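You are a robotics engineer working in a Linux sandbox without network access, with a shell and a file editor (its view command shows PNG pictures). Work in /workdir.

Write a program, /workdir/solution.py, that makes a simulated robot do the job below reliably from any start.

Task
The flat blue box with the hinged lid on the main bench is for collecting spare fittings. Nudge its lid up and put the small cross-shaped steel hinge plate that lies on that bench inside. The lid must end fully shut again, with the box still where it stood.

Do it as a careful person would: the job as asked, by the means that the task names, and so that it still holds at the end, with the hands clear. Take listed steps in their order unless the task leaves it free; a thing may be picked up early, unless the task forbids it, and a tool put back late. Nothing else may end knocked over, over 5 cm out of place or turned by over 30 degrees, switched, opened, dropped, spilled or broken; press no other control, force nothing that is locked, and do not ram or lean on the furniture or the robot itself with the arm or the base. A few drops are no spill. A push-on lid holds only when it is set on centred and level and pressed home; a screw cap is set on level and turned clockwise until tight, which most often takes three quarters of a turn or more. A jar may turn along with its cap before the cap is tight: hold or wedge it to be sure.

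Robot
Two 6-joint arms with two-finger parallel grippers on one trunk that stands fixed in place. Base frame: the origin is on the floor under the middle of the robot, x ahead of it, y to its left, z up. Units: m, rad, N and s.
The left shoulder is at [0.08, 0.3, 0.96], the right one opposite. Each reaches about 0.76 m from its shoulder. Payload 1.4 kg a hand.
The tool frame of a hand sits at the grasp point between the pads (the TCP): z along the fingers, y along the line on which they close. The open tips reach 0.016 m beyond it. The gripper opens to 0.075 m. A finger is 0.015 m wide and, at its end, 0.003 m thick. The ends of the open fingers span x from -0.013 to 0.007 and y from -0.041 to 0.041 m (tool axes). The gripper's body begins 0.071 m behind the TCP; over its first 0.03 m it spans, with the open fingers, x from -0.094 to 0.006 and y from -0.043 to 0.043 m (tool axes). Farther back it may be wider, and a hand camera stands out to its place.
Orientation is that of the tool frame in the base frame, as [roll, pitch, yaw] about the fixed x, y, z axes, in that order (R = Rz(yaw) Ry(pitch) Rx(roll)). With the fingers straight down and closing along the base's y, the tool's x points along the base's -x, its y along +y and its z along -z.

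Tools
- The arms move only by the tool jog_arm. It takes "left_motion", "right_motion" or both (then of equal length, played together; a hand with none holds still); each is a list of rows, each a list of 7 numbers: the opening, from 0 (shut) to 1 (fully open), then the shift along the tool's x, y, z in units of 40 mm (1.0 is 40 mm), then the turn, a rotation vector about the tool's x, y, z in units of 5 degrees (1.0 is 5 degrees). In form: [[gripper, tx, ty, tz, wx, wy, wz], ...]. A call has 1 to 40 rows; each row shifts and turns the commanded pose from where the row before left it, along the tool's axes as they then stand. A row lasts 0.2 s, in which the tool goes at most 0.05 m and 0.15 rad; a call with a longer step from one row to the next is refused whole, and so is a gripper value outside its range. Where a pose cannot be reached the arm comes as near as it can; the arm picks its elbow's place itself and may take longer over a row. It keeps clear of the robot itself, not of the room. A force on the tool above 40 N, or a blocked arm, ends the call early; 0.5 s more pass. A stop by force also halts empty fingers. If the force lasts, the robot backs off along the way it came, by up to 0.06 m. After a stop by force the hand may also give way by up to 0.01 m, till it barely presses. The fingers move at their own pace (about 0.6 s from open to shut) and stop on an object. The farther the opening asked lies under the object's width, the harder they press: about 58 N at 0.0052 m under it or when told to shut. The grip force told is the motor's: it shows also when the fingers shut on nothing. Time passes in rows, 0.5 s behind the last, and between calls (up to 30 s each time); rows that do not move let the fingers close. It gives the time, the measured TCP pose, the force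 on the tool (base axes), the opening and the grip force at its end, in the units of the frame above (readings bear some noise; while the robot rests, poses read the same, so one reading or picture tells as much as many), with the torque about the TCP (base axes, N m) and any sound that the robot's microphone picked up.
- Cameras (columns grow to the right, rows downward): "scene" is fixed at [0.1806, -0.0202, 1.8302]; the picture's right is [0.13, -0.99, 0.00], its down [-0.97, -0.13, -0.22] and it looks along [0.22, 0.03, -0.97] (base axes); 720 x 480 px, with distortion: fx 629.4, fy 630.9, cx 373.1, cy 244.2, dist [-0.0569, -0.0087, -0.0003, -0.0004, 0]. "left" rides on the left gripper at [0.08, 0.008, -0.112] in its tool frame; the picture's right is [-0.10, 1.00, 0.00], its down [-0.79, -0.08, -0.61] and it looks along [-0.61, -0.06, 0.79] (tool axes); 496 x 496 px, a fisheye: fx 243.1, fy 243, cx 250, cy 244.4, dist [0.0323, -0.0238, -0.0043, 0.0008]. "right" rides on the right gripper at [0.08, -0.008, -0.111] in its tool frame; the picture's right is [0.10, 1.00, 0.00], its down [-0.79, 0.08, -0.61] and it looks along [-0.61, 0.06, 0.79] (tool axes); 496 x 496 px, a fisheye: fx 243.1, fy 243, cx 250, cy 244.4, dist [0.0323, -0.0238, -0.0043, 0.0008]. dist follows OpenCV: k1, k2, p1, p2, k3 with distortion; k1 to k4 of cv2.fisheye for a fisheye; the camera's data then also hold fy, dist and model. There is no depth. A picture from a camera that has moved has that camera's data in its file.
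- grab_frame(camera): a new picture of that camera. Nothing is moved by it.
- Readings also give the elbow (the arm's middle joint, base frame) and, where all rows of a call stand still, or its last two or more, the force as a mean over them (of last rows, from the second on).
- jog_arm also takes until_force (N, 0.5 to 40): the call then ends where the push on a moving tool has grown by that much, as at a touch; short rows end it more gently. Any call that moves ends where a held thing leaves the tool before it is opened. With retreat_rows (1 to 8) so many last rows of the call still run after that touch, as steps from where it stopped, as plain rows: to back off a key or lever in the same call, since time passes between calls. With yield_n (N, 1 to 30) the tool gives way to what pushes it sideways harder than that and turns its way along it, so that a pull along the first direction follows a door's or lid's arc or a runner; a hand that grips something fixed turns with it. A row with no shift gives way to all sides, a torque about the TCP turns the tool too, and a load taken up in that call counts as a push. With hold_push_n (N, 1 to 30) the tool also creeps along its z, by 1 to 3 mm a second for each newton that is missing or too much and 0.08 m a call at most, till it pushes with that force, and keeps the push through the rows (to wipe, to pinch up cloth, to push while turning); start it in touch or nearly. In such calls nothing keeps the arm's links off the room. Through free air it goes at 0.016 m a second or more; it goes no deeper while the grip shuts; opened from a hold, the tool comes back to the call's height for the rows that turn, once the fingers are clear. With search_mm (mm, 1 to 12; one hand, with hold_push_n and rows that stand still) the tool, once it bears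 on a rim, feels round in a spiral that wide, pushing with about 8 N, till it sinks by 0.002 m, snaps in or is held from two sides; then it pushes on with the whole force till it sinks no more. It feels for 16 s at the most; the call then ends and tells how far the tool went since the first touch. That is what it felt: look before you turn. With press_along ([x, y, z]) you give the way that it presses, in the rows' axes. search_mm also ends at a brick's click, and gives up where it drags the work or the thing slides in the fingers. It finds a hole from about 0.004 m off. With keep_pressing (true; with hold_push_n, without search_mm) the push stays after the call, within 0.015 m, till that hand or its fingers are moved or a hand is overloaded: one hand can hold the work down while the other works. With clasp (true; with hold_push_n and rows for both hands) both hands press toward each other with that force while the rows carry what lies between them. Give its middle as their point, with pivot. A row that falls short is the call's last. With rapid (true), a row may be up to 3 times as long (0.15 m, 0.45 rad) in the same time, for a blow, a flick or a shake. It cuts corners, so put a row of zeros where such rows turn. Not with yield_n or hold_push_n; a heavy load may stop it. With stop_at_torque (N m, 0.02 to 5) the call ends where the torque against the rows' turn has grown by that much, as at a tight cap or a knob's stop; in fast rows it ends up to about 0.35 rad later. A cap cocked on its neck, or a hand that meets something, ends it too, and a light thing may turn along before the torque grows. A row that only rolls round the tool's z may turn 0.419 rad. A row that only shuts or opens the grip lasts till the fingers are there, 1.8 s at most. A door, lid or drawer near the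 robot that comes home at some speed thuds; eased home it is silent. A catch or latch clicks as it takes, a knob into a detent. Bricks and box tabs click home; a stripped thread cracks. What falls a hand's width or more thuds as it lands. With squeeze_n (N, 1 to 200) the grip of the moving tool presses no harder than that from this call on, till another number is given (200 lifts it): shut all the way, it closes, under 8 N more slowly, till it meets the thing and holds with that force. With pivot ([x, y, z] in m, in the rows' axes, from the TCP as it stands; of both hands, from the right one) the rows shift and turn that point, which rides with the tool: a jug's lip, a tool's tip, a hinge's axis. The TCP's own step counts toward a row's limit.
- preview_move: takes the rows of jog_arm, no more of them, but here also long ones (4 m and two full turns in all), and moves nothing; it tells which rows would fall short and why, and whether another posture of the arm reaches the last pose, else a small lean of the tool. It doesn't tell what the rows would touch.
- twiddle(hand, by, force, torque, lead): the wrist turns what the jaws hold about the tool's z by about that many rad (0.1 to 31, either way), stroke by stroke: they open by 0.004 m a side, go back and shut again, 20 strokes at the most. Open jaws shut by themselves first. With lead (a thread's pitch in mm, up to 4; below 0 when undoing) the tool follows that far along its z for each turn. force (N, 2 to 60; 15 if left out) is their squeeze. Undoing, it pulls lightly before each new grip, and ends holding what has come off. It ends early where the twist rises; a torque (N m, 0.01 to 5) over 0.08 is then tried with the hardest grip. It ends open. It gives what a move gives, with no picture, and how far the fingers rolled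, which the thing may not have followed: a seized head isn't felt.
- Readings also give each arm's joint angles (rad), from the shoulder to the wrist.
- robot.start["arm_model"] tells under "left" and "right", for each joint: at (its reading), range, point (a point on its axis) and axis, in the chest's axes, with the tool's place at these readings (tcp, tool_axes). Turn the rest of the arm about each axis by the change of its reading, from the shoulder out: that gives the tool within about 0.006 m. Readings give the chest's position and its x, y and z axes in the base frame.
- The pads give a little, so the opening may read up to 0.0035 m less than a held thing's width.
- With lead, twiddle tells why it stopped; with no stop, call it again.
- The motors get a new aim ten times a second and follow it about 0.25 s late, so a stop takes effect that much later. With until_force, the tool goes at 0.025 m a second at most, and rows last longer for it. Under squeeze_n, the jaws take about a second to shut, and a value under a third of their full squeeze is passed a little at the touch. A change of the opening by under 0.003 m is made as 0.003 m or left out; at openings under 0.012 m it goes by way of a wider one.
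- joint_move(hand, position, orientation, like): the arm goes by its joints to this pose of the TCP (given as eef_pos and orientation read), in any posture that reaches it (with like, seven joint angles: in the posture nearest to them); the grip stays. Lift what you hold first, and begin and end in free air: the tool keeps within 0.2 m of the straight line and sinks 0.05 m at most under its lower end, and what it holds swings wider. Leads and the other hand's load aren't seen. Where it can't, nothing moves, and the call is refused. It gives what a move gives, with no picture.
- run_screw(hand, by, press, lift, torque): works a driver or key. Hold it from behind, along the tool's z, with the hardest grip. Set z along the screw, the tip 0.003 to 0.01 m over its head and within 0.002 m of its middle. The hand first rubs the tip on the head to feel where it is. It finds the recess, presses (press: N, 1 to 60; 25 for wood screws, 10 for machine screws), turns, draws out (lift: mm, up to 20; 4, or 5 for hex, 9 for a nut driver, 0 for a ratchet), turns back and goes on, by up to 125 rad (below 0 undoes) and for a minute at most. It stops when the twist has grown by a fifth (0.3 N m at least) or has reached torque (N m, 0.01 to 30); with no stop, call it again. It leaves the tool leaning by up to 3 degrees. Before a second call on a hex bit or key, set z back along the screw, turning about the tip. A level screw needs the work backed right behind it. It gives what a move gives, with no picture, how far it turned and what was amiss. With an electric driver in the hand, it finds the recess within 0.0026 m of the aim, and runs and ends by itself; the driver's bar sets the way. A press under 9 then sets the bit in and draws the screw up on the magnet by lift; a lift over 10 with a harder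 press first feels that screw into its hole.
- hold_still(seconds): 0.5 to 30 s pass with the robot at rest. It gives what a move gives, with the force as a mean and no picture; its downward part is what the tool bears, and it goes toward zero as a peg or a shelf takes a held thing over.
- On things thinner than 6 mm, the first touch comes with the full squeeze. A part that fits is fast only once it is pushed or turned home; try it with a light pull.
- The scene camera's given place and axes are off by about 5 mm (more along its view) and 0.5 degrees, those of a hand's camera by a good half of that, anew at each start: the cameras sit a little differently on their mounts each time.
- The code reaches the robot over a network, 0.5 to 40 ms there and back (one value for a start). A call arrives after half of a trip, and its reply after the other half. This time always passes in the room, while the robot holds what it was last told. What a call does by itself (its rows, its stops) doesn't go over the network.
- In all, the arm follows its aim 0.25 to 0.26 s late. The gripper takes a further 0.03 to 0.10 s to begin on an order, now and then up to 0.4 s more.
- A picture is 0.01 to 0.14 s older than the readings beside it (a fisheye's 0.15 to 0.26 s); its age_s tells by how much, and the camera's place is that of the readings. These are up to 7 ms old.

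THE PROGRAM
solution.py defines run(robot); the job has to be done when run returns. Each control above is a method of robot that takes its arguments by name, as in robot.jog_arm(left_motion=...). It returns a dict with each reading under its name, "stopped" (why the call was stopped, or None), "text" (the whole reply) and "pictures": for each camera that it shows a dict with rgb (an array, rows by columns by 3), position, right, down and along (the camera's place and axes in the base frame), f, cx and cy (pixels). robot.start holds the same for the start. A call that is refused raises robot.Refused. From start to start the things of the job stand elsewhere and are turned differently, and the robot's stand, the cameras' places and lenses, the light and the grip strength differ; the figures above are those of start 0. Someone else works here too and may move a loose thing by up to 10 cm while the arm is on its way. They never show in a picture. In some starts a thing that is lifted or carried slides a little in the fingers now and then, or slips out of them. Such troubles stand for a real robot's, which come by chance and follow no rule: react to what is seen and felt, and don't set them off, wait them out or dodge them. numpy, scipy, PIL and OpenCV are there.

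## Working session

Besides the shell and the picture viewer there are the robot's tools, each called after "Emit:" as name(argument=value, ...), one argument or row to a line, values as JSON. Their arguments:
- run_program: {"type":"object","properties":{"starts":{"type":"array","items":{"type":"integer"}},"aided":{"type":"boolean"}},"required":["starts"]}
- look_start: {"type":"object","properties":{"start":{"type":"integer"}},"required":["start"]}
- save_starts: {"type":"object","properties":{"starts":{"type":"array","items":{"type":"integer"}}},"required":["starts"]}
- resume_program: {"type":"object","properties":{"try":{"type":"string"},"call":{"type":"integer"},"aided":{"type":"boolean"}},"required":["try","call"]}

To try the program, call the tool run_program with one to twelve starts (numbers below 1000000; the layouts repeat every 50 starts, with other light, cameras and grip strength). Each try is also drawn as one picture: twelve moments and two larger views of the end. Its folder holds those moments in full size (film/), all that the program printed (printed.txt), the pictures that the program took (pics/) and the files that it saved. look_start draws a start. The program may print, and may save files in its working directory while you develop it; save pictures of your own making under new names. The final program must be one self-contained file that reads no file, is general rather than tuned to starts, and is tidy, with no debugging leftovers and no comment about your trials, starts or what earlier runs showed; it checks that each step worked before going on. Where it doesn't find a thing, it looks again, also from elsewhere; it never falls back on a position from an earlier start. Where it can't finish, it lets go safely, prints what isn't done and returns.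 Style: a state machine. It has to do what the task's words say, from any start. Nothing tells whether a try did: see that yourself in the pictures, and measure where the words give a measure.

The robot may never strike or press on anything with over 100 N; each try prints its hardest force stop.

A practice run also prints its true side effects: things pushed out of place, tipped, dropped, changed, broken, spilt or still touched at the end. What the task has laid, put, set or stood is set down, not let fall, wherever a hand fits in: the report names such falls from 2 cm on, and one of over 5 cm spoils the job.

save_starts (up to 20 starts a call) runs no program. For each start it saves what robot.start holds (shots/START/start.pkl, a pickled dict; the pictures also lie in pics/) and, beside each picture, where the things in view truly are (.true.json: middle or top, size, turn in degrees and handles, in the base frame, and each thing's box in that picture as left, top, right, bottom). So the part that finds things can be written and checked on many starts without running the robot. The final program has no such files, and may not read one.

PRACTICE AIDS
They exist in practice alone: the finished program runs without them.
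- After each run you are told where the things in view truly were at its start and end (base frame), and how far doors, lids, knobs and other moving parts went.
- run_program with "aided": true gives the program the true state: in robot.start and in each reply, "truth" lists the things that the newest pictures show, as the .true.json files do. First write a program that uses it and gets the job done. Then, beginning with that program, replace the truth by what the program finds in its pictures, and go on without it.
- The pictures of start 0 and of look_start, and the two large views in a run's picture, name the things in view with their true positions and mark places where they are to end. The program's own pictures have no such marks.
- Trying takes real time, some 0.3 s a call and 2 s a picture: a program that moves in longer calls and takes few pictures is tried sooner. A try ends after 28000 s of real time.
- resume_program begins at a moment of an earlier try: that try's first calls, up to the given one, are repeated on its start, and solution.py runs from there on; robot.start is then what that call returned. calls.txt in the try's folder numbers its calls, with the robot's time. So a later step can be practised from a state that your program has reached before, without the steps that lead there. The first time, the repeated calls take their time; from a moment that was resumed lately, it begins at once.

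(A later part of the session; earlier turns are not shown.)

Emit:
run_program(
  starts=[72,9,2,30],
  aided=true,
)

```text
start 72: the program ran to its end; ended at 343 s after 295 calls; force stops 0; side effects: none; picture: runs/066_start72/film.png
truly, at the start (base frame, m): hinge plate middle [0.598, 0.165, 0.884], turned 180.0 degrees; round knob middle [0.635, -0.258, 0.892], turned 90.0 degrees; lunch box middle [0.536, -0.06, 0.901], turned -97.0 degrees; lunch box lid middle [0.533, -0.06, 0.947], turned to -0.0 degrees (shut 0.0, open 105.0); filled trim board middle [0.8, -0.35, 0.889], turned -88.0 degrees; freshly glued block middle [0.51, 0.69, 0.905], turned -88.0 degrees; freshly glued block middle [0.57, 0.69, 0.905], turned -90.0 degrees; dark pine sample middle [0.675, 0.64, 0.89], turned -87.0 degrees; mitred return piece middle [0.77, -0.55, 0.889], turned -90.0 degrees
truly, at the end (base frame, m): freshly glued block middle [0.51, 0.69, 0.905], turned -88.0 degrees; freshly filled sample board middle [0.55, -0.73, 0.889], turned -93.0 degrees; freshly glued block middle [0.57, 0.69, 0.905], turned -90.0 degrees; round knob middle [0.635, -0.258, 0.892], turned 90.0 degrees; dark pine sample middle [0.675, 0.64, 0.89], turned -87.0 degrees
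truly, parts that move: lunch box lid turns from 0 (shut) to 105 (open) degrees: -0 at the start, -0 to 105 on the way, -0 at the end; middle runner screw slides from 0 (shut) to 14 (open) mm: 0 at the start, 0 to 0 on the way, 0 at the end; left runner screw slides from 0 (shut) to 14 (open) mm: 0 at the start, 0 to 0 on the way, 0 at the end; glue gun switch turns from -25 (shut) to 25 (open) degrees: -25 at the start, -25 to -25 on the way, -25 at the end; cordless drill chuck turns from 0 (shut) to 360 (open) degrees: 0 at the start, 0 to 0 on the way, 0 at the end; glue gun trigger slides from 0 (shut) to 9 (open) mm: -0 at the start, -0 to -0 on the way, -0 at the end
draw_plate: the plate is no longer where it was / press_lid: the right arm can't reach / press_lid: the right arm can't reach / press_lid: the right arm can't reach / press_lid: the right arm can't reach / Not done: the lid is not shut / end #295 t343  cpu 21

start 9: the program ran to its end; ended at 761 s after 528 calls; force stops 0; side effects: none; picture: runs/066_start9/film.png
truly, at the start (base frame, m): hinge plate middle [0.594, 0.16, 0.884], turned 85.0 degrees; round knob middle [0.635, -0.26, 0.892], turned 90.0 degrees; lunch box middle [0.61, -0.032, 0.901], turned 90.0 degrees; lunch box lid middle [0.613, -0.032, 0.947], turned to -0.0 degrees (shut 0.0, open 105.0); freshly glued block middle [0.51, 0.64, 0.905], turned -88.0 degrees; freshly glued block middle [0.57, 0.64, 0.905], turned -90.0 degrees; dark pine sample middle [0.675, 0.59, 0.89], turned -87.0 degrees; filled trim board middle [0.8, -0.4, 0.889], turned -88.0 degrees; middle runner screw middle [0.84, 0.3, 0.91], slid to 0.0 (shut 0.0, open 0.014)
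truly, at the end (base frame, m): hinge plate middle [0.683, 0.167, 0.884], turned 81.0 degrees; freshly filled sample board middle [0.55, -0.78, 0.889], turned -93.0 degrees; round knob middle [0.635, -0.26, 0.892], turned 90.0 degrees; dark pine sample middle [0.675, 0.59, 0.89], turned -87.0 degrees
truly, parts that move: lunch box lid turns from 0 (shut) to 105 (open) degrees: -0 at the start, -0 to -0 on the way, -0 at the end; middle runner screw slides from 0 (shut) to 14 (open) mm: 0 at the start, 0 to 0 on the way, 0 at the end; right runner screw slides from 0 (shut) to 14 (open) mm: 14 at the start, 14 to 14 on the way, 14 at the end; left runner screw slides from 0 (shut) to 14 (open) mm: 0 at the start, 0 to 0 on the way, 0 at the end; cordless screwdriver chuck turns from 0 (shut) to 360 (open) degrees: -0 at the start, -0 to -0 on the way, -0 at the end; cordless drill chuck turns from 0 (shut) to 360 (open) degrees: 0 at the start, 0 to 0 on the way, 0 at the end; glue gun switch turns from -25 (shut) to 25 (open) degrees: -25 at the start, -25 to -25 on the way, -25 at the end; glue gun trigger slides from 0 (shut) to 9 (open) mm: -0 at the start, -0 to -0 on the way, -0 at the end
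 the arm was blocked (hand on some / !! 334 stopped in row 2 (right hand): the arm was blocked (hand on som / !! 456 stopped in row 1 (right hand): the arm was blocked (hand on som / !! 472 stopped in row 1 (right hand): the arm was blocked (hand on som / !! 508 stopped in row 5 (right hand): the arm was blocked (hand on som / !! 509 stopped in row 4 (right hand): the arm was blocked (hand on som / !! 522 stopped in row 2 (right hand): the arm was blocked (hand on som / Not done: the plate is not in the box; the box is not back in its plac / end #528 t761  plate [0.683, 0.167, 0.884] t0 cpu 50

start 2: the program ran to its end; ended at 681 s after 497 calls; force stops 0; side effects: none; picture: runs/066_start2/film.png
truly, at the start (base frame, m): hinge plate middle [0.631, 0.097, 0.884], turned 79.0 degrees; round knob middle [0.585, -0.3, 0.892], turned 90.0 degrees; freshly glued block middle [0.46, 0.59, 0.905], turned -88.0 degrees; freshly glued block middle [0.52, 0.59, 0.905], turned -90.0 degrees; lunch box middle [0.583, -0.06, 0.901], turned 100.0 degrees; lunch box lid middle [0.586, -0.06, 0.947], turned to -0.0 degrees (shut 0.0, open 105.0); dark pine sample middle [0.625, 0.54, 0.89], turned -87.0 degrees
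truly, at the end (base frame, m): hinge plate middle [0.631, 0.097, 0.884], turned 79.0 degrees; lunch box top [0.585, -0.059, 0.884], turned 102.0 degrees; round knob middle [0.585, -0.3, 0.892], turned 90.0 degrees; freshly filled sample board middle [0.5, -0.83, 0.889], turned -93.0 degrees
truly, parts that move: lunch box lid turns from 0 (shut) to 105 (open) degrees: -0 at the start, -0 to 105 on the way, -0 at the end; right runner screw slides from 0 (shut) to 14 (open) mm: 14 at the start, 14 to 14 on the way, 14 at the end; cordless screwdriver chuck turns from 0 (shut) to 360 (open) degrees: -0 at the start, -0 to -0 on the way, -0 at the end; cordless drill chuck turns from 0 (shut) to 360 (open) degrees: 0 at the start, 0 to 0 on the way, 0 at the end; middle runner screw slides from 0 (shut) to 14 (open) mm: 0 at the start, 0 to 0 on the way, 0 at the end; glue gun switch turns from -25 (shut) to 25 (open) degrees: -25 at the start, -25 to -25 on the way, -25 at the end; glue gun trigger slides from 0 (shut) to 9 (open) mm: -0 at the start, -0 to -0 on the way, -0 at the end; left runner screw slides from 0 (shut) to 14 (open) mm: 0 at the start, 0 to 0 on the way, 0 at the end
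draw_plate: the plate is no longer where it was / draw_plate: the plate is no longer where it was / draw_plate: the plate is no longer where it was / draw_plate: the plate is no longer where it was / draw_plate: the plate is no longer where it was / !! 473 stopped in row 2 (left hand): the arm was blocked (hand on some / !! 474 stopped in row 4 (left hand): the arm was blocked (hand on some / !! 491 stopped in row 1 (left hand): the arm was blocked (hand on some / Done: the plate is in the box, which is shut and in its place. / end #497 t681  plate [0.631, 0.097, 0.884] t0 cpu 46

start 30: the program ran to its end; ended at 1132 s after 747 calls; force stops 0; side effects: lunch box was pushed out of place; lunch box lid was changed; picture: runs/066_start30/film.png
truly, at the start (base frame, m): hinge plate middle [0.637, 0.011, 0.884], turned -146.0 degrees; lunch box top [0.527, -0.262, 0.884], turned -21.0 degrees; lunch box middle [0.527, -0.262, 0.901], turned -21.0 degrees; lunch box lid middle [0.526, -0.264, 0.947], turned to -0.0 degrees (shut 0.0, open 105.0); freshly glued block middle [0.51, 0.59, 0.905], turned -88.0 degrees; freshly glued block middle [0.57, 0.59, 0.905], turned -90.0 degrees; dark pine sample middle [0.675, 0.54, 0.89], turned -87.0 degrees; round knob middle [0.635, -0.485, 0.892], turned 90.0 degrees; pale pine sample middle [0.75, 0.53, 0.89], turned -90.0 degrees
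truly, at the end (base frame, m): hinge plate middle [0.645, 0.014, 0.884], turned -147.0 degrees; lunch box top [0.434, -0.021, 0.884], turned -88.0 degrees; freshly glued block middle [0.51, 0.59, 0.905], turned -88.0 degrees; freshly glued block middle [0.57, 0.59, 0.905], turned -90.0 degrees; round knob middle [0.635, -0.485, 0.892], turned 90.0 degrees; dark pine sample middle [0.675, 0.54, 0.89], turned -87.0 degrees
truly, parts that move: lunch box lid turns from 0 (shut) to 105 (open) degrees: -0 at the start, -0 to 105 on the way, 105 at the end; right runner screw slides from 0 (shut) to 14 (open) mm: 14 at the start, 14 to 14 on the way, 14 at the end; vice jaw slides from 0 (shut) to 24 (open) mm: -0 at the start, -0 to -0 on the way, -0 at the end; middle runner screw slides from 0 (shut) to 14 (open) mm: 0 at the start, 0 to 0 on the way, 0 at the end; left runner screw slides from 0 (shut) to 14 (open) mm: 0 at the start, 0 to 0 on the way, 0 at the end; vice handle turns from 0 (shut) to 1440 (open) degrees: -0 at the start, -0 to -0 on the way, -0 at the end; cordless drill chuck turns from 0 (shut) to 360 (open) degrees: 0 at the start, 0 to 0 on the way, 0 at the end
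he plate is not to be seen / see_box: the box is not to be seen / see_box: the box is not to be seen / see_box: the box is not to be seen / see_box: the box is not to be seen / see_box: the box is not to be seen / see_box: the box is not to be seen / see_box: the box is not to be seen / see_box: the box is not to be seen / see_box: the box is not to be seen / see_box: the box is not to be seen / see_box: the box is not to be seen / see_box: the box is not to be seen / Not done: the plate is not in the box; the lid is not shut; the box is / end #747 t1132  plate [0.645, 0.014, 0.884] t0 cpu 156
```

```bash
cd /workdir; wc -l src/*.py; cat dev/bld.sh; cat src/a_head.py src/b_kin.py src/c_box.py
```

```text
  101 src/a_head.py
   86 src/b_kin.py
   58 src/c_box.py
  415 src/d_vision.py
  241 src/e_arms.py
  241 src/f_plan.py
  462 src/g_job.py
 1604 total
#!/bin/bash
cd /workdir; if [ -z "$1" ]; then cat src/[a-g]_*.py > solution.py; else cat src/[a-g]_*.py dev/z_dev.py dev/$1 > solution.py; fi
"""Put the hinge plate into the blue box and shut the box again where it stood."""
from copy import copy
from dataclasses import dataclass, field, replace

import cv2
import numpy as np
from scipy.ndimage import gaussian_filter1d, map_coordinates
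from scipy.spatial.transform import Rotation

BENCH = 0.88                                # height of the bench top
AHEAD, LEFT, UP = np.eye(3)
TIP = np.array([0.0, 0.0, 0.016])           # middle of the fingertips, from the TCP
FULL_OPENING = 0.075


class Trouble(Exception):
    """A step did not work."""


# ---------------------------------------------------------------- geometry

def unit(v):
    v = np.asarray(v, float)
    return v / (np.linalg.norm(v, axis=-1, keepdims=True) + 1e-12)


def wrap(angle, period=2 * np.pi):
    return (angle + period / 2) % period - period / 2


def turn(vector):
    return Rotation.from_rotvec(vector).as_matrix()


def turn_vector(matrix):
    return Rotation.from_matrix(matrix).as_rotvec()


def rot_x(a):
    c, s = np.cos(a), np.sin(a)
    return np.array([[1, 0, 0], [0, c, -s], [0, s, c]])


def rot_y(a):
    c, s = np.cos(a), np.sin(a)
    return np.array([[c, 0, s], [0, 1, 0], [-s, 0, c]])


def rot_z(a):
    c, s = np.cos(a), np.sin(a)
    return np.array([[c, -s, 0], [s, c, 0], [0, 0, 1]])


def frame(z, x):
    """Axes with this z, and with x as near to the given one as can be."""
    z = unit(z)
    x = unit(x - z * (x @ z))
    return np.c_[x, np.cross(z, x), z]


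def corners(*spans):
    return np.array(np.meshgrid(*spans)).reshape(3, -1).T


def linearise(function, x, step=1e-4):
    value = function(x)
    return value, np.array([(function(x + step * e) - value) / step for e in np.eye(len(x))]).T


@dataclass(frozen=True)
class Place:
    """Where a thing stands on the bench."""
    x: float
    y: float
    yaw: float

    @property
    def centre(self):
        return np.array([self.x, self.y, BENCH])

    @property
    def axes(self):
        return rot_z(self.yaw)

    def world(self, points):
        return np.asarray(points, float) @ self.axes.T + self.centre

    def local(self, points):
        return (np.asarray(points, float) - self.centre) @ self.axes

    def distance(self, other):
        return float(np.hypot(other.x - self.x, other.y - self.y))

    def turn_to(self, other):
        return wrap(other.yaw - self.yaw)

    def toward(self, other, share):
        return Place(self.x + share * (other.x - self.x), self.y + share * (other.y - self.y),
                     self.yaw + share * self.turn_to(other))


# ---------------------------------------------------------------- the arms' build

FINGERS_DOWN = np.diag([-1.0, 1.0, -1.0])
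JOINT_LOW = np.array([-2.583, -1.536, 0.035, -1.536, 0.035, -2.059])
JOINT_HIGH = np.array([3.019, 2.059, 3.054, 1.536, 3.107, 2.059])
LEAST_BEND = 0.25                           # a straighter arm may flip its elbow
STIFFNESS = np.array([68.0, 64.0, 66.0, 12.3, 11.3, 10.4])     # N m / rad, with the links' give
UPPER_ARM, FOREARM, WRIST_LINK = 0.264, np.array([0.245, 0.0, 0.06]), 0.074
WRIST_TO_TCP = np.array([0.044, 0.0, 0.1663])
SIDES = {"left": 1, "right": -1}


def arm_base(side):
    return np.array([0.06, 0.3 * side, 0.96])


def forward(side, q):
    """TCP, tool axes and the places of shoulder, elbow and both wrist joints."""
    swing = rot_z(-side * q[0])
    shoulder = arm_base(side) + swing @ [0.02, 0, 0]
    elbow = shoulder + swing @ rot_y(q[1]) @ [0, 0, UPPER_ARM]
    pitch_joint = elbow + swing @ rot_y(q[1] + q[2] - np.pi / 2) @ FOREARM
    pitch = swing @ rot_y(q[1] + q[2] + q[3] - np.pi)
    wrist = pitch_joint + pitch @ [0, 0, -WRIST_LINK]
    axes = pitch @ rot_x(side * (q[4] - np.pi / 2)) @ rot_z(side * q[5]) @ FINGERS_DOWN
    return wrist + axes @ WRIST_TO_TCP, axes, (shoulder, elbow, pitch_joint, wrist)


def inverse(side, tcp, axes):
    """Joint angles for a pose, and their margin to the limits (below 0: out of reach)."""
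    wrist = tcp - axes @ WRIST_TO_TCP - arm_base(side)
    swing = np.arctan2(wrist[1], wrist[0])
    m = rot_z(-swing) @ axes @ FINGERS_DOWN
    lean = np.arcsin(np.clip(-m[1, 2], -1, 1))
    pitch, roll = np.arctan2(m[0, 2], m[2, 2]), np.arctan2(m[1, 0], m[1, 1])
    out = np.hypot(wrist[0], wrist[1]) - 0.02 + WRIST_LINK * np.sin(pitch)
    high = wrist[2] + WRIST_LINK * np.cos(pitch)
    forearm = np.linalg.norm(FOREARM)
    cosine = (out ** 2 + high ** 2 - UPPER_ARM ** 2 - forearm ** 2) / (2 * UPPER_ARM * forearm)
    stretch = 0.5 * np.arccos(cosine) if abs(cosine) < 1 else 1 - abs(cosine)
    bend = max(np.arccos(np.clip(cosine, -1, 1)), LEAST_BEND)
    q1 = np.arctan2(out, high) - np.arctan2(forearm * np.sin(bend), UPPER_ARM + forearm * np.cos(bend))
    q2 = bend + np.arctan2(FOREARM[2], FOREARM[0])
    q = np.array([-side * swing, q1, q2, wrap(pitch + np.pi - q1 - q2), np.pi / 2 + side * lean, side * roll])
    return q, min((q - JOINT_LOW).min(), (JOINT_HIGH - q).min(), stretch)


def jacobian(side, q):
    tcp, axes, _ = forward(side, q)

    def offset(angles):
        other_tcp, other_axes, _ = forward(side, angles)
        spin = other_axes @ axes.T
        return np.r_[other_tcp - tcp, spin[2, 1], spin[0, 2], spin[1, 0]]

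    return linearise(offset, q, 1e-6)[1]


def gripper_solids(width):
    """Corner points of the gripper's rail, motor, two fingers and camera, in tool axes."""
    half = width / 2
    fingers = [np.vstack([corners([-0.007, 0.006], [s * half, s * (half + 0.003)], [0.016]),
                          corners([-0.065, 0.006], [s * half, s * (half + 0.024)], [-0.045, -0.066])])
               for s in (1, -1)]
    return [corners([-0.094, 0.006], [-0.044, 0.044], [-0.085, -0.06]),
            corners([-0.075, -0.014], [-0.03, 0.03], [-0.2, -0.085]), *fingers,
            corners([0.06, 0.1], [-0.024, 0.024], [-0.135, -0.095])]


def arm_balls(side, q, width):
    """Centres and radii of balls that cover the arm."""
    tcp, axes, (shoulder, elbow, pitch_joint, wrist) = forward(side, q)
    hand = np.array([[-0.044, 0, -0.125, 0.036], [0.03, 0, -0.12, 0.015], [0.08, 0, -0.115, 0.03]]
                    + [[x, s * y, z, r] for s in (1, -1) for x, y, z, r in (
                        (-0.002, width / 2, 0.006, 0.012), (-0.014, width / 2 + 0.005, -0.025, 0.026),
                        (-0.018, 0.022, -0.067, 0.034), (-0.07, 0.022, -0.067, 0.034))])
    motor = wrist + rot_z(-side * q[0]) @ rot_y(q[1] + q[2] + q[3] - np.pi) @ [0.06, 0, 0]
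    links = np.vstack([np.linspace(shoulder, elbow, 6), np.linspace(elbow, pitch_joint, 7), wrist, motor])
    return np.vstack([hand[:, :3] @ axes.T + tcp, links]), np.r_[hand[:, 3], np.full(len(links), 0.042)]


def clearance(balls, other_balls):
    gaps = np.linalg.norm(balls[0][:, None] - other_balls[0], axis=2)
    return (gaps - balls[1][:, None] - other_balls[1]).min()


# ---------------------------------------------------------------- the shapes of box and plate
# Box axes: u along the hinge, v toward the lid's tab, w up; the origin is under its middle.

HALF_LENGTH, HALF_WIDTH, SEAM, LID_TOP, FLOOR = 0.1046, 0.0685, 0.0431, 0.0731, 0.004
HINGE = np.array([0.0, -0.071, 0.044])
AJAR, WIDE_OPEN = np.radians([2.6, 105.0])      # the lid resting on its catch, and on its stop


def box_ring(height, inset, count=9):
    radius = 0.0237 - 0.023 * inset
    arc = np.linspace(0, np.pi / 2, count)
    quarter = np.c_[HALF_LENGTH - inset - radius + radius * np.cos(arc),
                    HALF_WIDTH - inset - radius + radius * np.sin(arc), np.full(count, height)]
    return np.vstack([quarter, quarter[::-1] * [-1, 1, 1], quarter * [-1, -1, 1], quarter[::-1] * [1, -1, 1]])


def box_bar(start, end, v, w):
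    arc = np.linspace(0, 2 * np.pi, 10, endpoint=False)
    return np.vstack([np.c_[np.full(10, u), v + 0.003 * np.cos(arc), w + 0.003 * np.sin(arc)] for u in (start, end)])


def with_lid(points, angle):
    """Where points of the shut lid are when it stands open by this angle."""
    return (np.asarray(points, float) - HINGE) @ rot_x(angle).T + HINGE


BASE_SOLIDS = [np.vstack([box_ring(*r) for r in ((0, 0.008), (0.003, 0.0068), (0.008, 0.0059), (0.0426, 0.0006))]),
               box_bar(0.039, 0.0785, *HINGE[1:]), box_bar(-0.0785, -0.039, *HINGE[1:])]
LID_SOLIDS = [np.vstack([box_ring(*r) for r in ((0.0436, 0.0005), (0.0673, 0.0022), (0.0691, 0.0028),
                                                (0.0716, 0.0101), (LID_TOP, 0.0381))]),
              box_bar(-0.0345, 0.0345, 0.0722, 0.05)]


def box_solids(lid_angle):
    return BASE_SOLIDS + [with_lid(solid, lid_angle) for solid in LID_SOLIDS]


def seam_line():
    """Points on the seam between base and lid where it lies bare, and its direction there."""
    ring = box_ring(SEAM, 0.0005, 5)
    points = np.vstack([np.linspace(a, b, int(np.linalg.norm(a - b) / 0.008) + 1, endpoint=False)
                        for a, b in zip(ring, np.roll(ring, -1, 0))])
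    along = unit(np.roll(points, -1, 0) - np.roll(points, 1, 0))
    u, v = abs(points[:, 0]), points[:, 1]
    covered = (v > 0.06) & (u < 0.04) | (v < -0.06) & (abs(u - 0.06) < 0.025)
    return points[~covered], along[~covered]


SEAM_POINTS, SEAM_DIRECTIONS = seam_line()

# The plate is a thin wing along its x, crossed by a thick bar.
WING, BAR = np.array([0.025, 0.009, 0.002]), np.array([0.007, 0.018, 0.009])       # half sizes and heights
PLATE_SOLIDS = [corners([-x, x], [-y, y], [0, z]) for x, y, z in (WING, BAR)]
# The bar's ends mirror the bench, so they don't count toward the grey patch that a picture shows.
PLATE_GREY = [PLATE_SOLIDS[0], corners([-BAR[0], BAR[0]], [-BAR[1], BAR[1]], [BAR[2] - 0.001, BAR[2]]),
              corners([-BAR[0], BAR[0]], [-WING[1], WING[1]], [0, BAR[2]])]
```

```bash
cd /workdir; cat src/d_vision.py
```

```text
# ---------------------------------------------------------------- pictures

def sample(image, points):
    return map_coordinates(image, [points[..., 1], points[..., 0]], order=1, mode="nearest")


def grow(mask, pixels):
    return cv2.dilate(mask, cv2.getStructuringElement(cv2.MORPH_ELLIPSE, (2 * pixels + 1,) * 2))


def blueness(rgb):
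    """Low on wood, middling on steel and white, high on the box; shade changes it little."""
    smooth = cv2.GaussianBlur(rgb.astype(np.float32), (0, 0), 0.8)
    return np.log((smooth[..., 2] + 6) / (smooth[..., 0] + 6))


def contour_points(solid):
    """The points of a convex solid (camera axes) that make its outline, and the way to its middle."""
    middle = unit(solid.mean(0))
    across = unit(np.cross(middle, [0.3, 0.9, 0.1]))
    flat = np.c_[solid @ across, solid @ np.cross(middle, across)] / np.maximum(solid @ middle, 1e-3)[:, None]
    return solid[cv2.convexHull((flat * 1000).astype(np.float32), returnPoints=False)[:, 0]], middle


def angle_outside(solid, rays):
    points, middle = contour_points(solid)
    normals = unit(np.cross(points, np.roll(points, -1, 0)))
    return (rays @ (normals * -np.sign(normals @ middle)[:, None]).T).max(1)


class Camera:
    def __init__(self, picture):
        self.rgb = picture["rgb"]
        self.position = np.array(picture["position"], float)
        left, _, right = np.linalg.svd(np.c_[picture["right"], picture["down"], picture["along"]])
        self.axes = left @ right
        self.focal = np.array([picture["f"], picture.get("fy", picture["f"])])
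        self.middle = np.array([picture["cx"], picture["cy"]])
        self.distortion = np.array(picture["dist"], float)
        self.fisheye = picture["model"] == "fisheye"
        self.hidden = np.zeros(self.rgb.shape[:2], np.uint8)      # pixels that the robot covers

    def stretch(self, radius):
        k = self.distortion if self.fisheye else self.distortion[[0, 1, 4]]
        return np.polyval(np.r_[k[::-1], 1], np.minimum(radius, 1.45) ** 2)

    def rays(self, pixels):
        flat = (np.reshape(pixels, (-1, 2)) - self.middle) / self.focal
        seen = np.linalg.norm(flat, axis=1) + 1e-12
        radius = seen
        for _ in range(12):
            radius = seen / self.stretch(radius)
        angle = radius if self.fisheye else np.arctan(radius)
        return np.c_[flat * (np.sin(angle) / seen)[:, None], np.cos(angle)]

    def pixels(self, points):
        """Pixels of points that are given in the camera's axes."""
        points = np.reshape(points, (-1, 3))
        off_axis = np.linalg.norm(points[:, :2], axis=1) + 1e-12
        angle = np.minimum(np.arctan2(off_axis, points[:, 2]), 1.45)
        radius = angle if self.fisheye else np.tan(angle)
        return points[:, :2] * (radius * self.stretch(radius) / off_axis)[:, None] * self.focal + self.middle

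    def local(self, points):
        return (points - self.position) @ self.axes

    def mask(self, solids):
        """The pixels that convex solids (camera axes) cover."""
        mask = np.zeros_like(self.hidden)
        for solid in solids:
            points = contour_points(solid)[0]
            edge = self.pixels(np.linspace(points, np.roll(points, -1, 0), 6, endpoint=False, axis=1))
            cv2.fillPoly(mask, [edge.round().astype(np.int32)], 1)
        return mask

    def hide_balls(self, centres, radii):
        points = self.local(centres)
        for pixel, radius in zip(self.pixels(points), (radii + 0.015) * self.focal[0] / points[:, 2]):
            cv2.circle(self.hidden, (int(pixel[0]), int(pixel[1])), int(radius), 1, -1)


class PlanView:
    """A picture redrawn as a map of a level plane; rows run along x, columns along y."""

    def __init__(self, camera, height, low, high, step):
        self.low, self.step = np.array(low, float), step
        x, y = np.meshgrid(*[np.arange(a, b, step) for a, b in zip(low, high)], indexing="ij")
        self.points = np.dstack([x, y, np.full(x.shape, height)])
        self.map = camera.pixels(camera.local(self.points)).reshape(*x.shape, 2).astype(np.float32)
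        self.rgb = cv2.remap(camera.rgb, self.map, None, cv2.INTER_LINEAR, borderMode=cv2.BORDER_REPLICATE)
        self.seen = self.carry(1 - camera.hidden) > 0

    def carry(self, image):
        return cv2.remap(image, self.map, None, cv2.INTER_NEAREST)

    def position(self, row, column):
        return self.low + self.step * np.array([row, column])


def blue_outline(camera, near):
    """Edge points of the blue thing that lies in the mask, and the pixels that it covers."""
    rgb = camera.rgb.astype(np.float32)
    blue, light = blueness(rgb), rgb.mean(2)
    lit = light > 22
    inside = blue[lit & (near > 0) & (camera.hidden == 0)]
    points, covered = [np.zeros((0, 2))], np.zeros_like(near)
    others = blue[(light > 60) & (near == 0) & (blue < np.percentile(inside, 85) - 0.15)] if len(inside) > 200 else []
    if len(others) < 200:
        return points[0], covered
    neutral = np.percentile(others, 90)
    own = np.median(inside[inside > neutral + 0.1]) if (inside > neutral + 0.1).sum() > 100 else neutral + 0.3
    level = max(neutral + 0.4 * (own - neutral), own - 0.35)
    count, labels = cv2.connectedComponents(
        cv2.morphologyEx(((blue > level) & lit).astype(np.uint8), cv2.MORPH_OPEN, np.ones((3, 3))))
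    votes = np.bincount(labels[(blue > own - 0.05) & (near > 0)], minlength=count)
    votes[0] = 0
    contrast = cv2.GaussianBlur(rgb[..., 2] - rgb[..., 0], (0, 0), 0.6)
    offsets = np.arange(-4, 4.01, 0.25)
    for label in np.nonzero(votes > max(60, 0.04 * votes.max()))[0]:
        part = (labels == label).astype(np.uint8)
        covered |= part
        contour = max(cv2.findContours(part, cv2.RETR_EXTERNAL, cv2.CHAIN_APPROX_NONE)[0], key=len)[:, 0]
        contour = gaussian_filter1d(contour.astype(float), 2.5, axis=0, mode="wrap")
        normal = unit(np.roll(contour, -1, 0) - np.roll(contour, 1, 0))[:, ::-1] * [-1, 1]
        across = contour[:, None] + normal[:, None] * offsets[:, None]
        profile = sample(contrast, across)
        fall = np.clip(-np.diff(profile), 0, None) ** 2
        edge = contour + normal * (fall @ (offsets[:-1] + 0.125) / (fall.sum(1) + 1e-9))[:, None]
        sound = ((profile[:, 0] - profile[:, -1] > 15) & (sample(light, across[:, -1]) > 25)
                 & (edge > 4).all(1) & (edge < np.array(light.shape[::-1]) - 5).all(1)
                 & (sample(camera.hidden, edge) == 0))
        if camera.fisheye:
            sound &= np.linalg.norm(edge - camera.middle, axis=1) < 250
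        points.append(edge[sound])
    return np.vstack(points)[::2], covered


class Fit:
    """Lays the shape of a thing over a picture, by shifting the camera and turning it about a pivot."""

    def __init__(self, camera, pivot, thing, guess, spread):
        self.camera, self.pivot, self.thing = camera, pivot, thing
        self.guess, self.spread = np.array(guess, float), np.array(spread, float)
        self.x = self.guess.copy()

    def in_camera(self, points, x):
        spin = turn(x[3:])
        position = self.pivot + x[:3] + spin @ (self.camera.position - self.pivot)
        return (self.thing.world(points) - position) @ spin @ self.camera.axes

    def outside(self, solids, rays, x):
        """By how many pixels the rays pass outside the solids."""
        return np.min([angle_outside(self.in_camera(solid, x), rays) for solid in solids], 0) * self.camera.focal[0]

    def improve(self, errors, slope, weights):
        normal = slope.T @ (weights[:, None] * slope) + np.diag(self.spread ** -2)
        self.x = self.x - np.linalg.solve(
            normal, slope.T @ (weights * errors) + (self.x - self.guess) / self.spread ** 2)
        self.doubt = np.sqrt(np.linalg.inv(normal).diagonal())

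    def corrected_camera(self):
        camera, spin = copy(self.camera), turn(self.x[3:])
        camera.position = self.pivot + self.x[:3] + spin @ (camera.position - self.pivot)
        camera.axes = spin @ camera.axes
        return camera

    def place(self):
        """Where the thing stands if the camera is where it is said to be."""
        centre = self.pivot + turn(self.x[3:]).T @ (self.thing.centre - self.pivot - self.x[:3])
        return Place(centre[0], centre[1], wrap(self.thing.yaw - self.x[5]))


class BoxFit(Fit):
    """Fits the box's outline and, in a hand's picture, the dark seam under its lid."""

    def __init__(self, camera, pivot, box, lid_angle, guess, spread):
        super().__init__(camera, pivot, box, guess, spread)
        self.lid_angle, self.solids = lid_angle, box_solids(lid_angle)
        self.seam = with_lid(SEAM_POINTS, lid_angle / 2)
        near = camera.mask([self.in_camera(solid, self.x) for solid in self.solids])
        edge, self.covered = blue_outline(camera, grow(near, 10))
        self.edge_rays = camera.rays(edge)
        self.seam_index, self.seam_rays = np.zeros(0, int), np.zeros((0, 3))
        self.solve([30, 20, 14, 10, 7, 5, 4, 3, 2.5, 2])
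        if camera.fisheye:
            self.drop_grazed_edges()
            for reach in (6, 3):
                if lid_angle <= AJAR:
                    self.find_seam(reach)
                self.solve([4, 3, 2])
        self.solve([1.5, 1.5])
        errors = self.errors(self.x)
        self.matches = int((abs(errors) < 1.5).sum())
        self.sound = self.matches > max(60, 0.55 * len(errors))

    def errors(self, x):
        """How many pixels each edge point and seam point lies off the shape."""
        points, along = self.seam[self.seam_index], SEAM_DIRECTIONS[self.seam_index]
        planes = unit(np.cross(self.in_camera(points, x), self.in_camera(points + along, x)))
        return np.r_[self.outside(self.solids, self.edge_rays, x),
                     (planes * self.seam_rays).sum(1) * self.camera.focal[0]]

    def solve(self, scales):
        for scale in scales:
            errors, slope = linearise(self.errors, self.x)
            self.improve(errors, slope, (1 + (errors / scale) ** 2) ** -2 / scale ** 2)

    def pixels(self, points):
        return self.camera.pixels(self.in_camera(points, self.x))

    @property
    def eye(self):
        return self.thing.local(self.corrected_camera().position)

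    @property
    def seam_facing(self):
        """How squarely the camera sees the wall at each point of the seam."""
        return (unit(self.eye - SEAM_POINTS) * np.cross(SEAM_DIRECTIONS, UP)).sum(1)

    def drop_grazed_edges(self):
        """A wall that is seen at a grazing angle mirrors the bench, and its foot can't be made out."""
        rays = self.edge_rays
        ways = rays @ self.corrected_camera().axes.T @ self.thing.axes
        foot = self.eye - ways * (self.eye[2] / np.minimum(ways[:, 2:], -0.01))
        core = np.array([HALF_LENGTH - 0.024, HALF_WIDTH - 0.024, 0])
        facing = -((unit(foot - np.clip(foot, -core, core)) - 0.12 * UP) * ways).sum(1)
        off_lid = self.outside(self.solids[len(BASE_SOLIDS):], rays, self.x)
        on_base = self.outside(BASE_SOLIDS[:1], rays, self.x) < np.minimum(off_lid + 2, 8)
        self.edge_rays = rays[~(on_base & (abs(foot) < core + 0.045).all(1) & (facing < 0.45))]

    def find_seam(self, reach):
        """Looks for the seam's dark line within so many pixels of where the shape has it."""
        camera, light = self.camera, self.camera.rgb.astype(np.float32).mean(2)
        pixels = self.pixels(self.seam)
        up, along = (unit(self.pixels(self.seam + 0.001 * way) - pixels) for way in (UP, SEAM_DIRECTIONS))
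        flank = 2.5 + np.linalg.norm(self.pixels(SEAM_POINTS) - pixels, axis=1, keepdims=True)
        offsets = np.arange(-reach, reach + 0.01, 0.25)

        def profile(shift):
            line = pixels[:, None] + up[:, None] * (offsets + shift)[..., None]
            return np.mean([sample(light, line + k * along[:, None]) for k in range(-2, 3)], 0)

        middle = profile(0)
        darkness = (np.minimum(profile(-flank), profile(flank)) - middle) / (middle + 20)
        best = darkness.argmax(1)
        found = pixels + up * offsets[best][:, None]
        sound = ((self.seam_facing > 0.2) & (darkness.max(1) > 0.08) & (best > 0) & (best < len(offsets) - 1)
                 & (sample(camera.hidden, found) == 0) & (sample(self.covered, found + up * (flank + 1.5)) > 0))
        self.seam_index, self.seam_rays = np.nonzero(sound)[0], camera.rays(found[sound])

    def gap_height(self):
        """How high the dark band under the lid is on the tab's side, or None if that is out of sight."""
        points = SEAM_POINTS[(SEAM_POINTS[:, 1] > 0.03) & (self.seam_facing > 0.5)]
        heights = np.arange(-0.008, 0.0141, 0.0005)
        pixels = self.pixels(points[:, None] + heights[:, None] * UP).reshape(len(points), len(heights), 2)
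        light = sample(self.camera.rgb[..., 2].astype(np.float32), pixels[~sample(self.camera.hidden, pixels).any(1)])
        if len(light) < 4:
            return None
        wall = np.minimum(light[:, :5].mean(1), light[:, -5:].mean(1))
        return float(np.median(np.clip(1 - light / wall[:, None], 0, 0.5).sum(1))) * 0.001

    def tab_votes(self):
        """How many more edge points fit the shape as it is than the shape turned half round."""
        errors = [self.outside([solid * [flip, flip, 1] for solid in self.solids], self.edge_rays, self.x)
                  for flip in (1, -1)]
        return np.subtract(*np.exp(-0.5 * np.square(errors)).sum(1))


class PlateFit(Fit):
    """Fits the plate as a patch that is less yellow than the bench round it."""

    def __init__(self, camera, pivot, plate, guess, spread):
        super().__init__(camera, pivot, plate, guess, spread)
        blue, lit = blueness(camera.rgb), camera.rgb.mean(2) > 40
        self.match = 0.0
        for blur in (5, 3, 2, 1.5, 1, 1):
            near = grow(camera.mask([self.in_camera(solid, self.x) for solid in PLATE_SOLIDS]), int(6 + 2 * blur))
            rows, columns = np.nonzero((near > 0) & (camera.hidden == 0) & lit)
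            if len(rows) < 400:
                return
            pixels, seen = np.c_[columns, rows][::3], blue[rows, columns][::3]
            rays, shading = camera.rays(pixels), np.linalg.qr(np.c_[pixels, np.ones(len(pixels))])[0]

            def standard(values):
                values = values - shading @ (shading.T @ values)
                return values / (values.std() + 1e-6)

            seen = standard(np.clip(seen, *np.percentile(seen, [20, 90])))

            def errors(x):
                return standard(np.tanh(-self.outside(PLATE_GREY, rays, x) / (1.5 * blur))) - seen

            for _ in range(2):
                misfit, slope = linearise(errors, self.x)
                self.improve(misfit, slope, 1 / (1 + misfit ** 2))
        self.match = 1 - np.mean(errors(self.x) ** 2) / 2


BENCH_LOW, BENCH_HIGH = (0.25, -0.5), (0.85, 0.55)            # the part of the room that is searched


def fit_box_from_above(camera, box, lid_angle=0.0):
    return BoxFit(camera, box.centre, box, lid_angle, np.zeros(6), [0.03, 0.03, 1e-4, 1e-4, 1e-4, 0.3])


def find_shut_box(camera):
    """The fit of the shut box in a scene picture, or None. Its tab may be on either long side."""
    plan = PlanView(camera, BENCH + 0.05, BENCH_LOW, BENCH_HIGH, 0.002)
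    blue = np.where(plan.seen & (plan.rgb.mean(2) > 25), blueness(plan.rgb), -9).astype(np.float32)
    peak = cv2.erode(blue, np.ones((15, 15))).max()
    usual = np.median(blue[blue > -9])
    if peak < usual + 0.25:
        return None
    count, labels, stats, _ = cv2.connectedComponentsWithStats((blue > 0.25 * usual + 0.75 * peak).astype(np.uint8))
    label = 1 + stats[1:, cv2.CC_STAT_AREA].argmax()
    middle, sides, angle = cv2.minAreaRect(np.argwhere(labels == label).astype(np.float32))
    yaw = np.radians(angle + 90 * (sides[1] > sides[0]))
    fits = [fit_box_from_above(camera, Place(*plan.position(*middle), yaw + k * np.pi / 2)) for k in range(4)]
    best = max(fits, key=lambda fit: fit.matches)
    return best if best.sound else None


def find_box(camera, expected, may_be_open):
    """The fit of the box in a scene picture, the way round that is expected; or None."""
    fits = [find_shut_box(camera)]
    if fits[0] and expected and abs(expected.turn_to(fits[0].place())) > np.pi / 2:
        fits = [fit_box_from_above(camera, replace(fits[0].place(), yaw=fits[0].place().yaw + np.pi))]
    if may_be_open:
        fits.append(fit_box_from_above(camera, expected, WIDE_OPEN))
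    return max((fit for fit in fits if fit and fit.sound), key=lambda fit: fit.matches, default=None)


def plate_pattern(yaw, step):
    """The plate from above, with a strip of bench round it; its thin wing lies along the yaw."""
    x, y = np.meshgrid(*[np.arange(-round(0.034 / step), round(0.034 / step) + 1) * step] * 2, indexing="ij")
    u, v = abs(x * np.cos(yaw) + y * np.sin(yaw)), abs(y * np.cos(yaw) - x * np.sin(yaw))
    outside = np.minimum(np.maximum(u - WING[0], v - WING[1]), np.maximum(u - BAR[0], v - BAR[1]))
    return np.clip(0.5 - outside / 0.003, 0, 1).astype(np.float32), (outside < 0.009).astype(np.float32)


def find_plate(camera, low=BENCH_LOW, high=BENCH_HIGH, step=0.0015, level=BENCH):
    """The plate's place and how well the picture matches it (1 is best)."""
    plan = PlanView(camera, level + 0.005, low, high, step)
    blue, seen = blueness(plan.rgb) * (1 if level == BENCH else -1), plan.seen.astype(np.float32)

    def match(yaw, blue, seen):
        pattern, window = plate_pattern(yaw, step)
        window /= window.sum()
        pattern -= (pattern * window).sum()
        mean, square, product = (cv2.filter2D(image, -1, kernel) for image, kernel in
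                                 ((blue * seen, window), (blue * blue * seen, window), (seen, window)))
        share = np.maximum(product, 0.3)
        mean, square = mean / share, square / share
        product = (cv2.filter2D(blue * seen, -1, pattern * window) - mean * cv2.filter2D(seen, -1, pattern * window))
        spread = np.sqrt(np.maximum(square - mean ** 2, 0) + 0.015 ** 2)
        return product / spread / np.sqrt((pattern ** 2 * window).sum() * share) * (share > 0.6)

    yaws = np.radians(np.arange(0, 180, 15))
    scores = np.array([match(yaw, blue, seen) for yaw in yaws])
    index, row, column = np.unravel_index(scores.argmax(), scores.shape)
    reach = round(0.045 / step)
    top, left = max(row - reach, 0), max(column - reach, 0)
    patch = np.s_[top:row + reach, left:column + reach]
    yaws = yaws[index] + np.radians(np.arange(-12, 13, 2))
    scores = np.array([match(yaw, blue[patch], seen[patch]) for yaw in yaws])
    index, row, column = np.unravel_index(scores.argmax(), scores.shape)
    return Place(*plan.position(top + row, left + column), yaws[index]), scores.max()


def find_bench_edge(camera, box):
    """The x at which the bench's wood begins."""
    plan = PlanView(camera, BENCH, BENCH_LOW, BENCH_HIGH, 0.003)
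    under_box = grow(camera.mask([camera.local(box.world(solid)) for solid in box_solids(0)]), 5)
    free = plan.seen & (plan.carry(under_box) == 0)
    blue, light = blueness(plan.rgb), np.log(plan.rgb.mean(2) + 6)
    offset = plan.points - box.centre
    sure_bench = free & (abs(offset[..., 0] - 0.02) < 0.04) & (abs(offset[..., 1]) < 0.35)
    wood = (abs(blue - np.median(blue[sure_bench])) < 0.1) & (light > np.median(light[sure_bench]) - 0.2)
    middle = free & (abs(plan.points[..., 1]) < 0.3)
    share = (wood & middle).sum(1) / np.maximum(middle.sum(1), 1)
    return plan.position(np.cumsum(0.5 - share)[plan.points[:, 0, 0] < box.x].argmax() + 1, 0)[0]


def find_fingertip(camera, expected, toward_tip):
    """The pixel at which a dark finger ends near the expected one, or None."""
    across = np.array([-toward_tip[1], toward_tip[0]])
    i, j = np.meshgrid(np.arange(-26, 14, 0.25), np.arange(-20, 20, 0.25), indexing="ij")
    red = cv2.GaussianBlur(camera.rgb[..., 0].astype(np.float32), (0, 0), 0.6)
    light = sample(red, expected + i[..., None] * toward_tip + j[..., None] * across)
    dark, ground = np.percentile(light[:40, 50:110], 30), np.percentile(light[80:], 30)
    count, labels = cv2.connectedComponents((light < (dark + ground) / 2).astype(np.uint8))
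    finger = labels == np.bincount(labels[:20, 50:110].ravel(), minlength=count + 1)[1:].argmax() + 1
    widths = finger.sum(1) * 0.25
    end = np.nonzero(widths >= 2)[0].max(initial=0)
    if ground < 1.35 * dark + 10 or not 40 <= end < len(widths) - 5 or widths[end - 16:end].max() > 14:
        return None
    last = np.s_[end - 12:end + 1]
    return expected + i[end, 0] * toward_tip + j[last][finger[last]].mean() * across


def find_mount(camera, tcp, axes, width):
    """How far (tool axes) a hand's camera sits off its given place, by the fingertips in its picture; or None."""
    tips = np.array([[0.0035, s * (width / 2 + 0.0015), 0.0178] for s in (1, -1)])
    backs = tips + [[-0.001, s * 0.003, -0.012] for s in (1, -1)]

    def pixels(points):
        return camera.pixels(camera.local(points @ axes.T + tcp))

    found = [find_fingertip(camera, tip, unit(tip - back)) for tip, back in zip(pixels(tips), pixels(backs))]
    if any(pixel is None for pixel in found):
        return None
    errors, slope = linearise(lambda d: np.r_[(pixels(tips - d) - found).ravel() / 0.6, d / 0.003], np.zeros(3))
    return -np.linalg.lstsq(slope, errors, rcond=None)[0]
```

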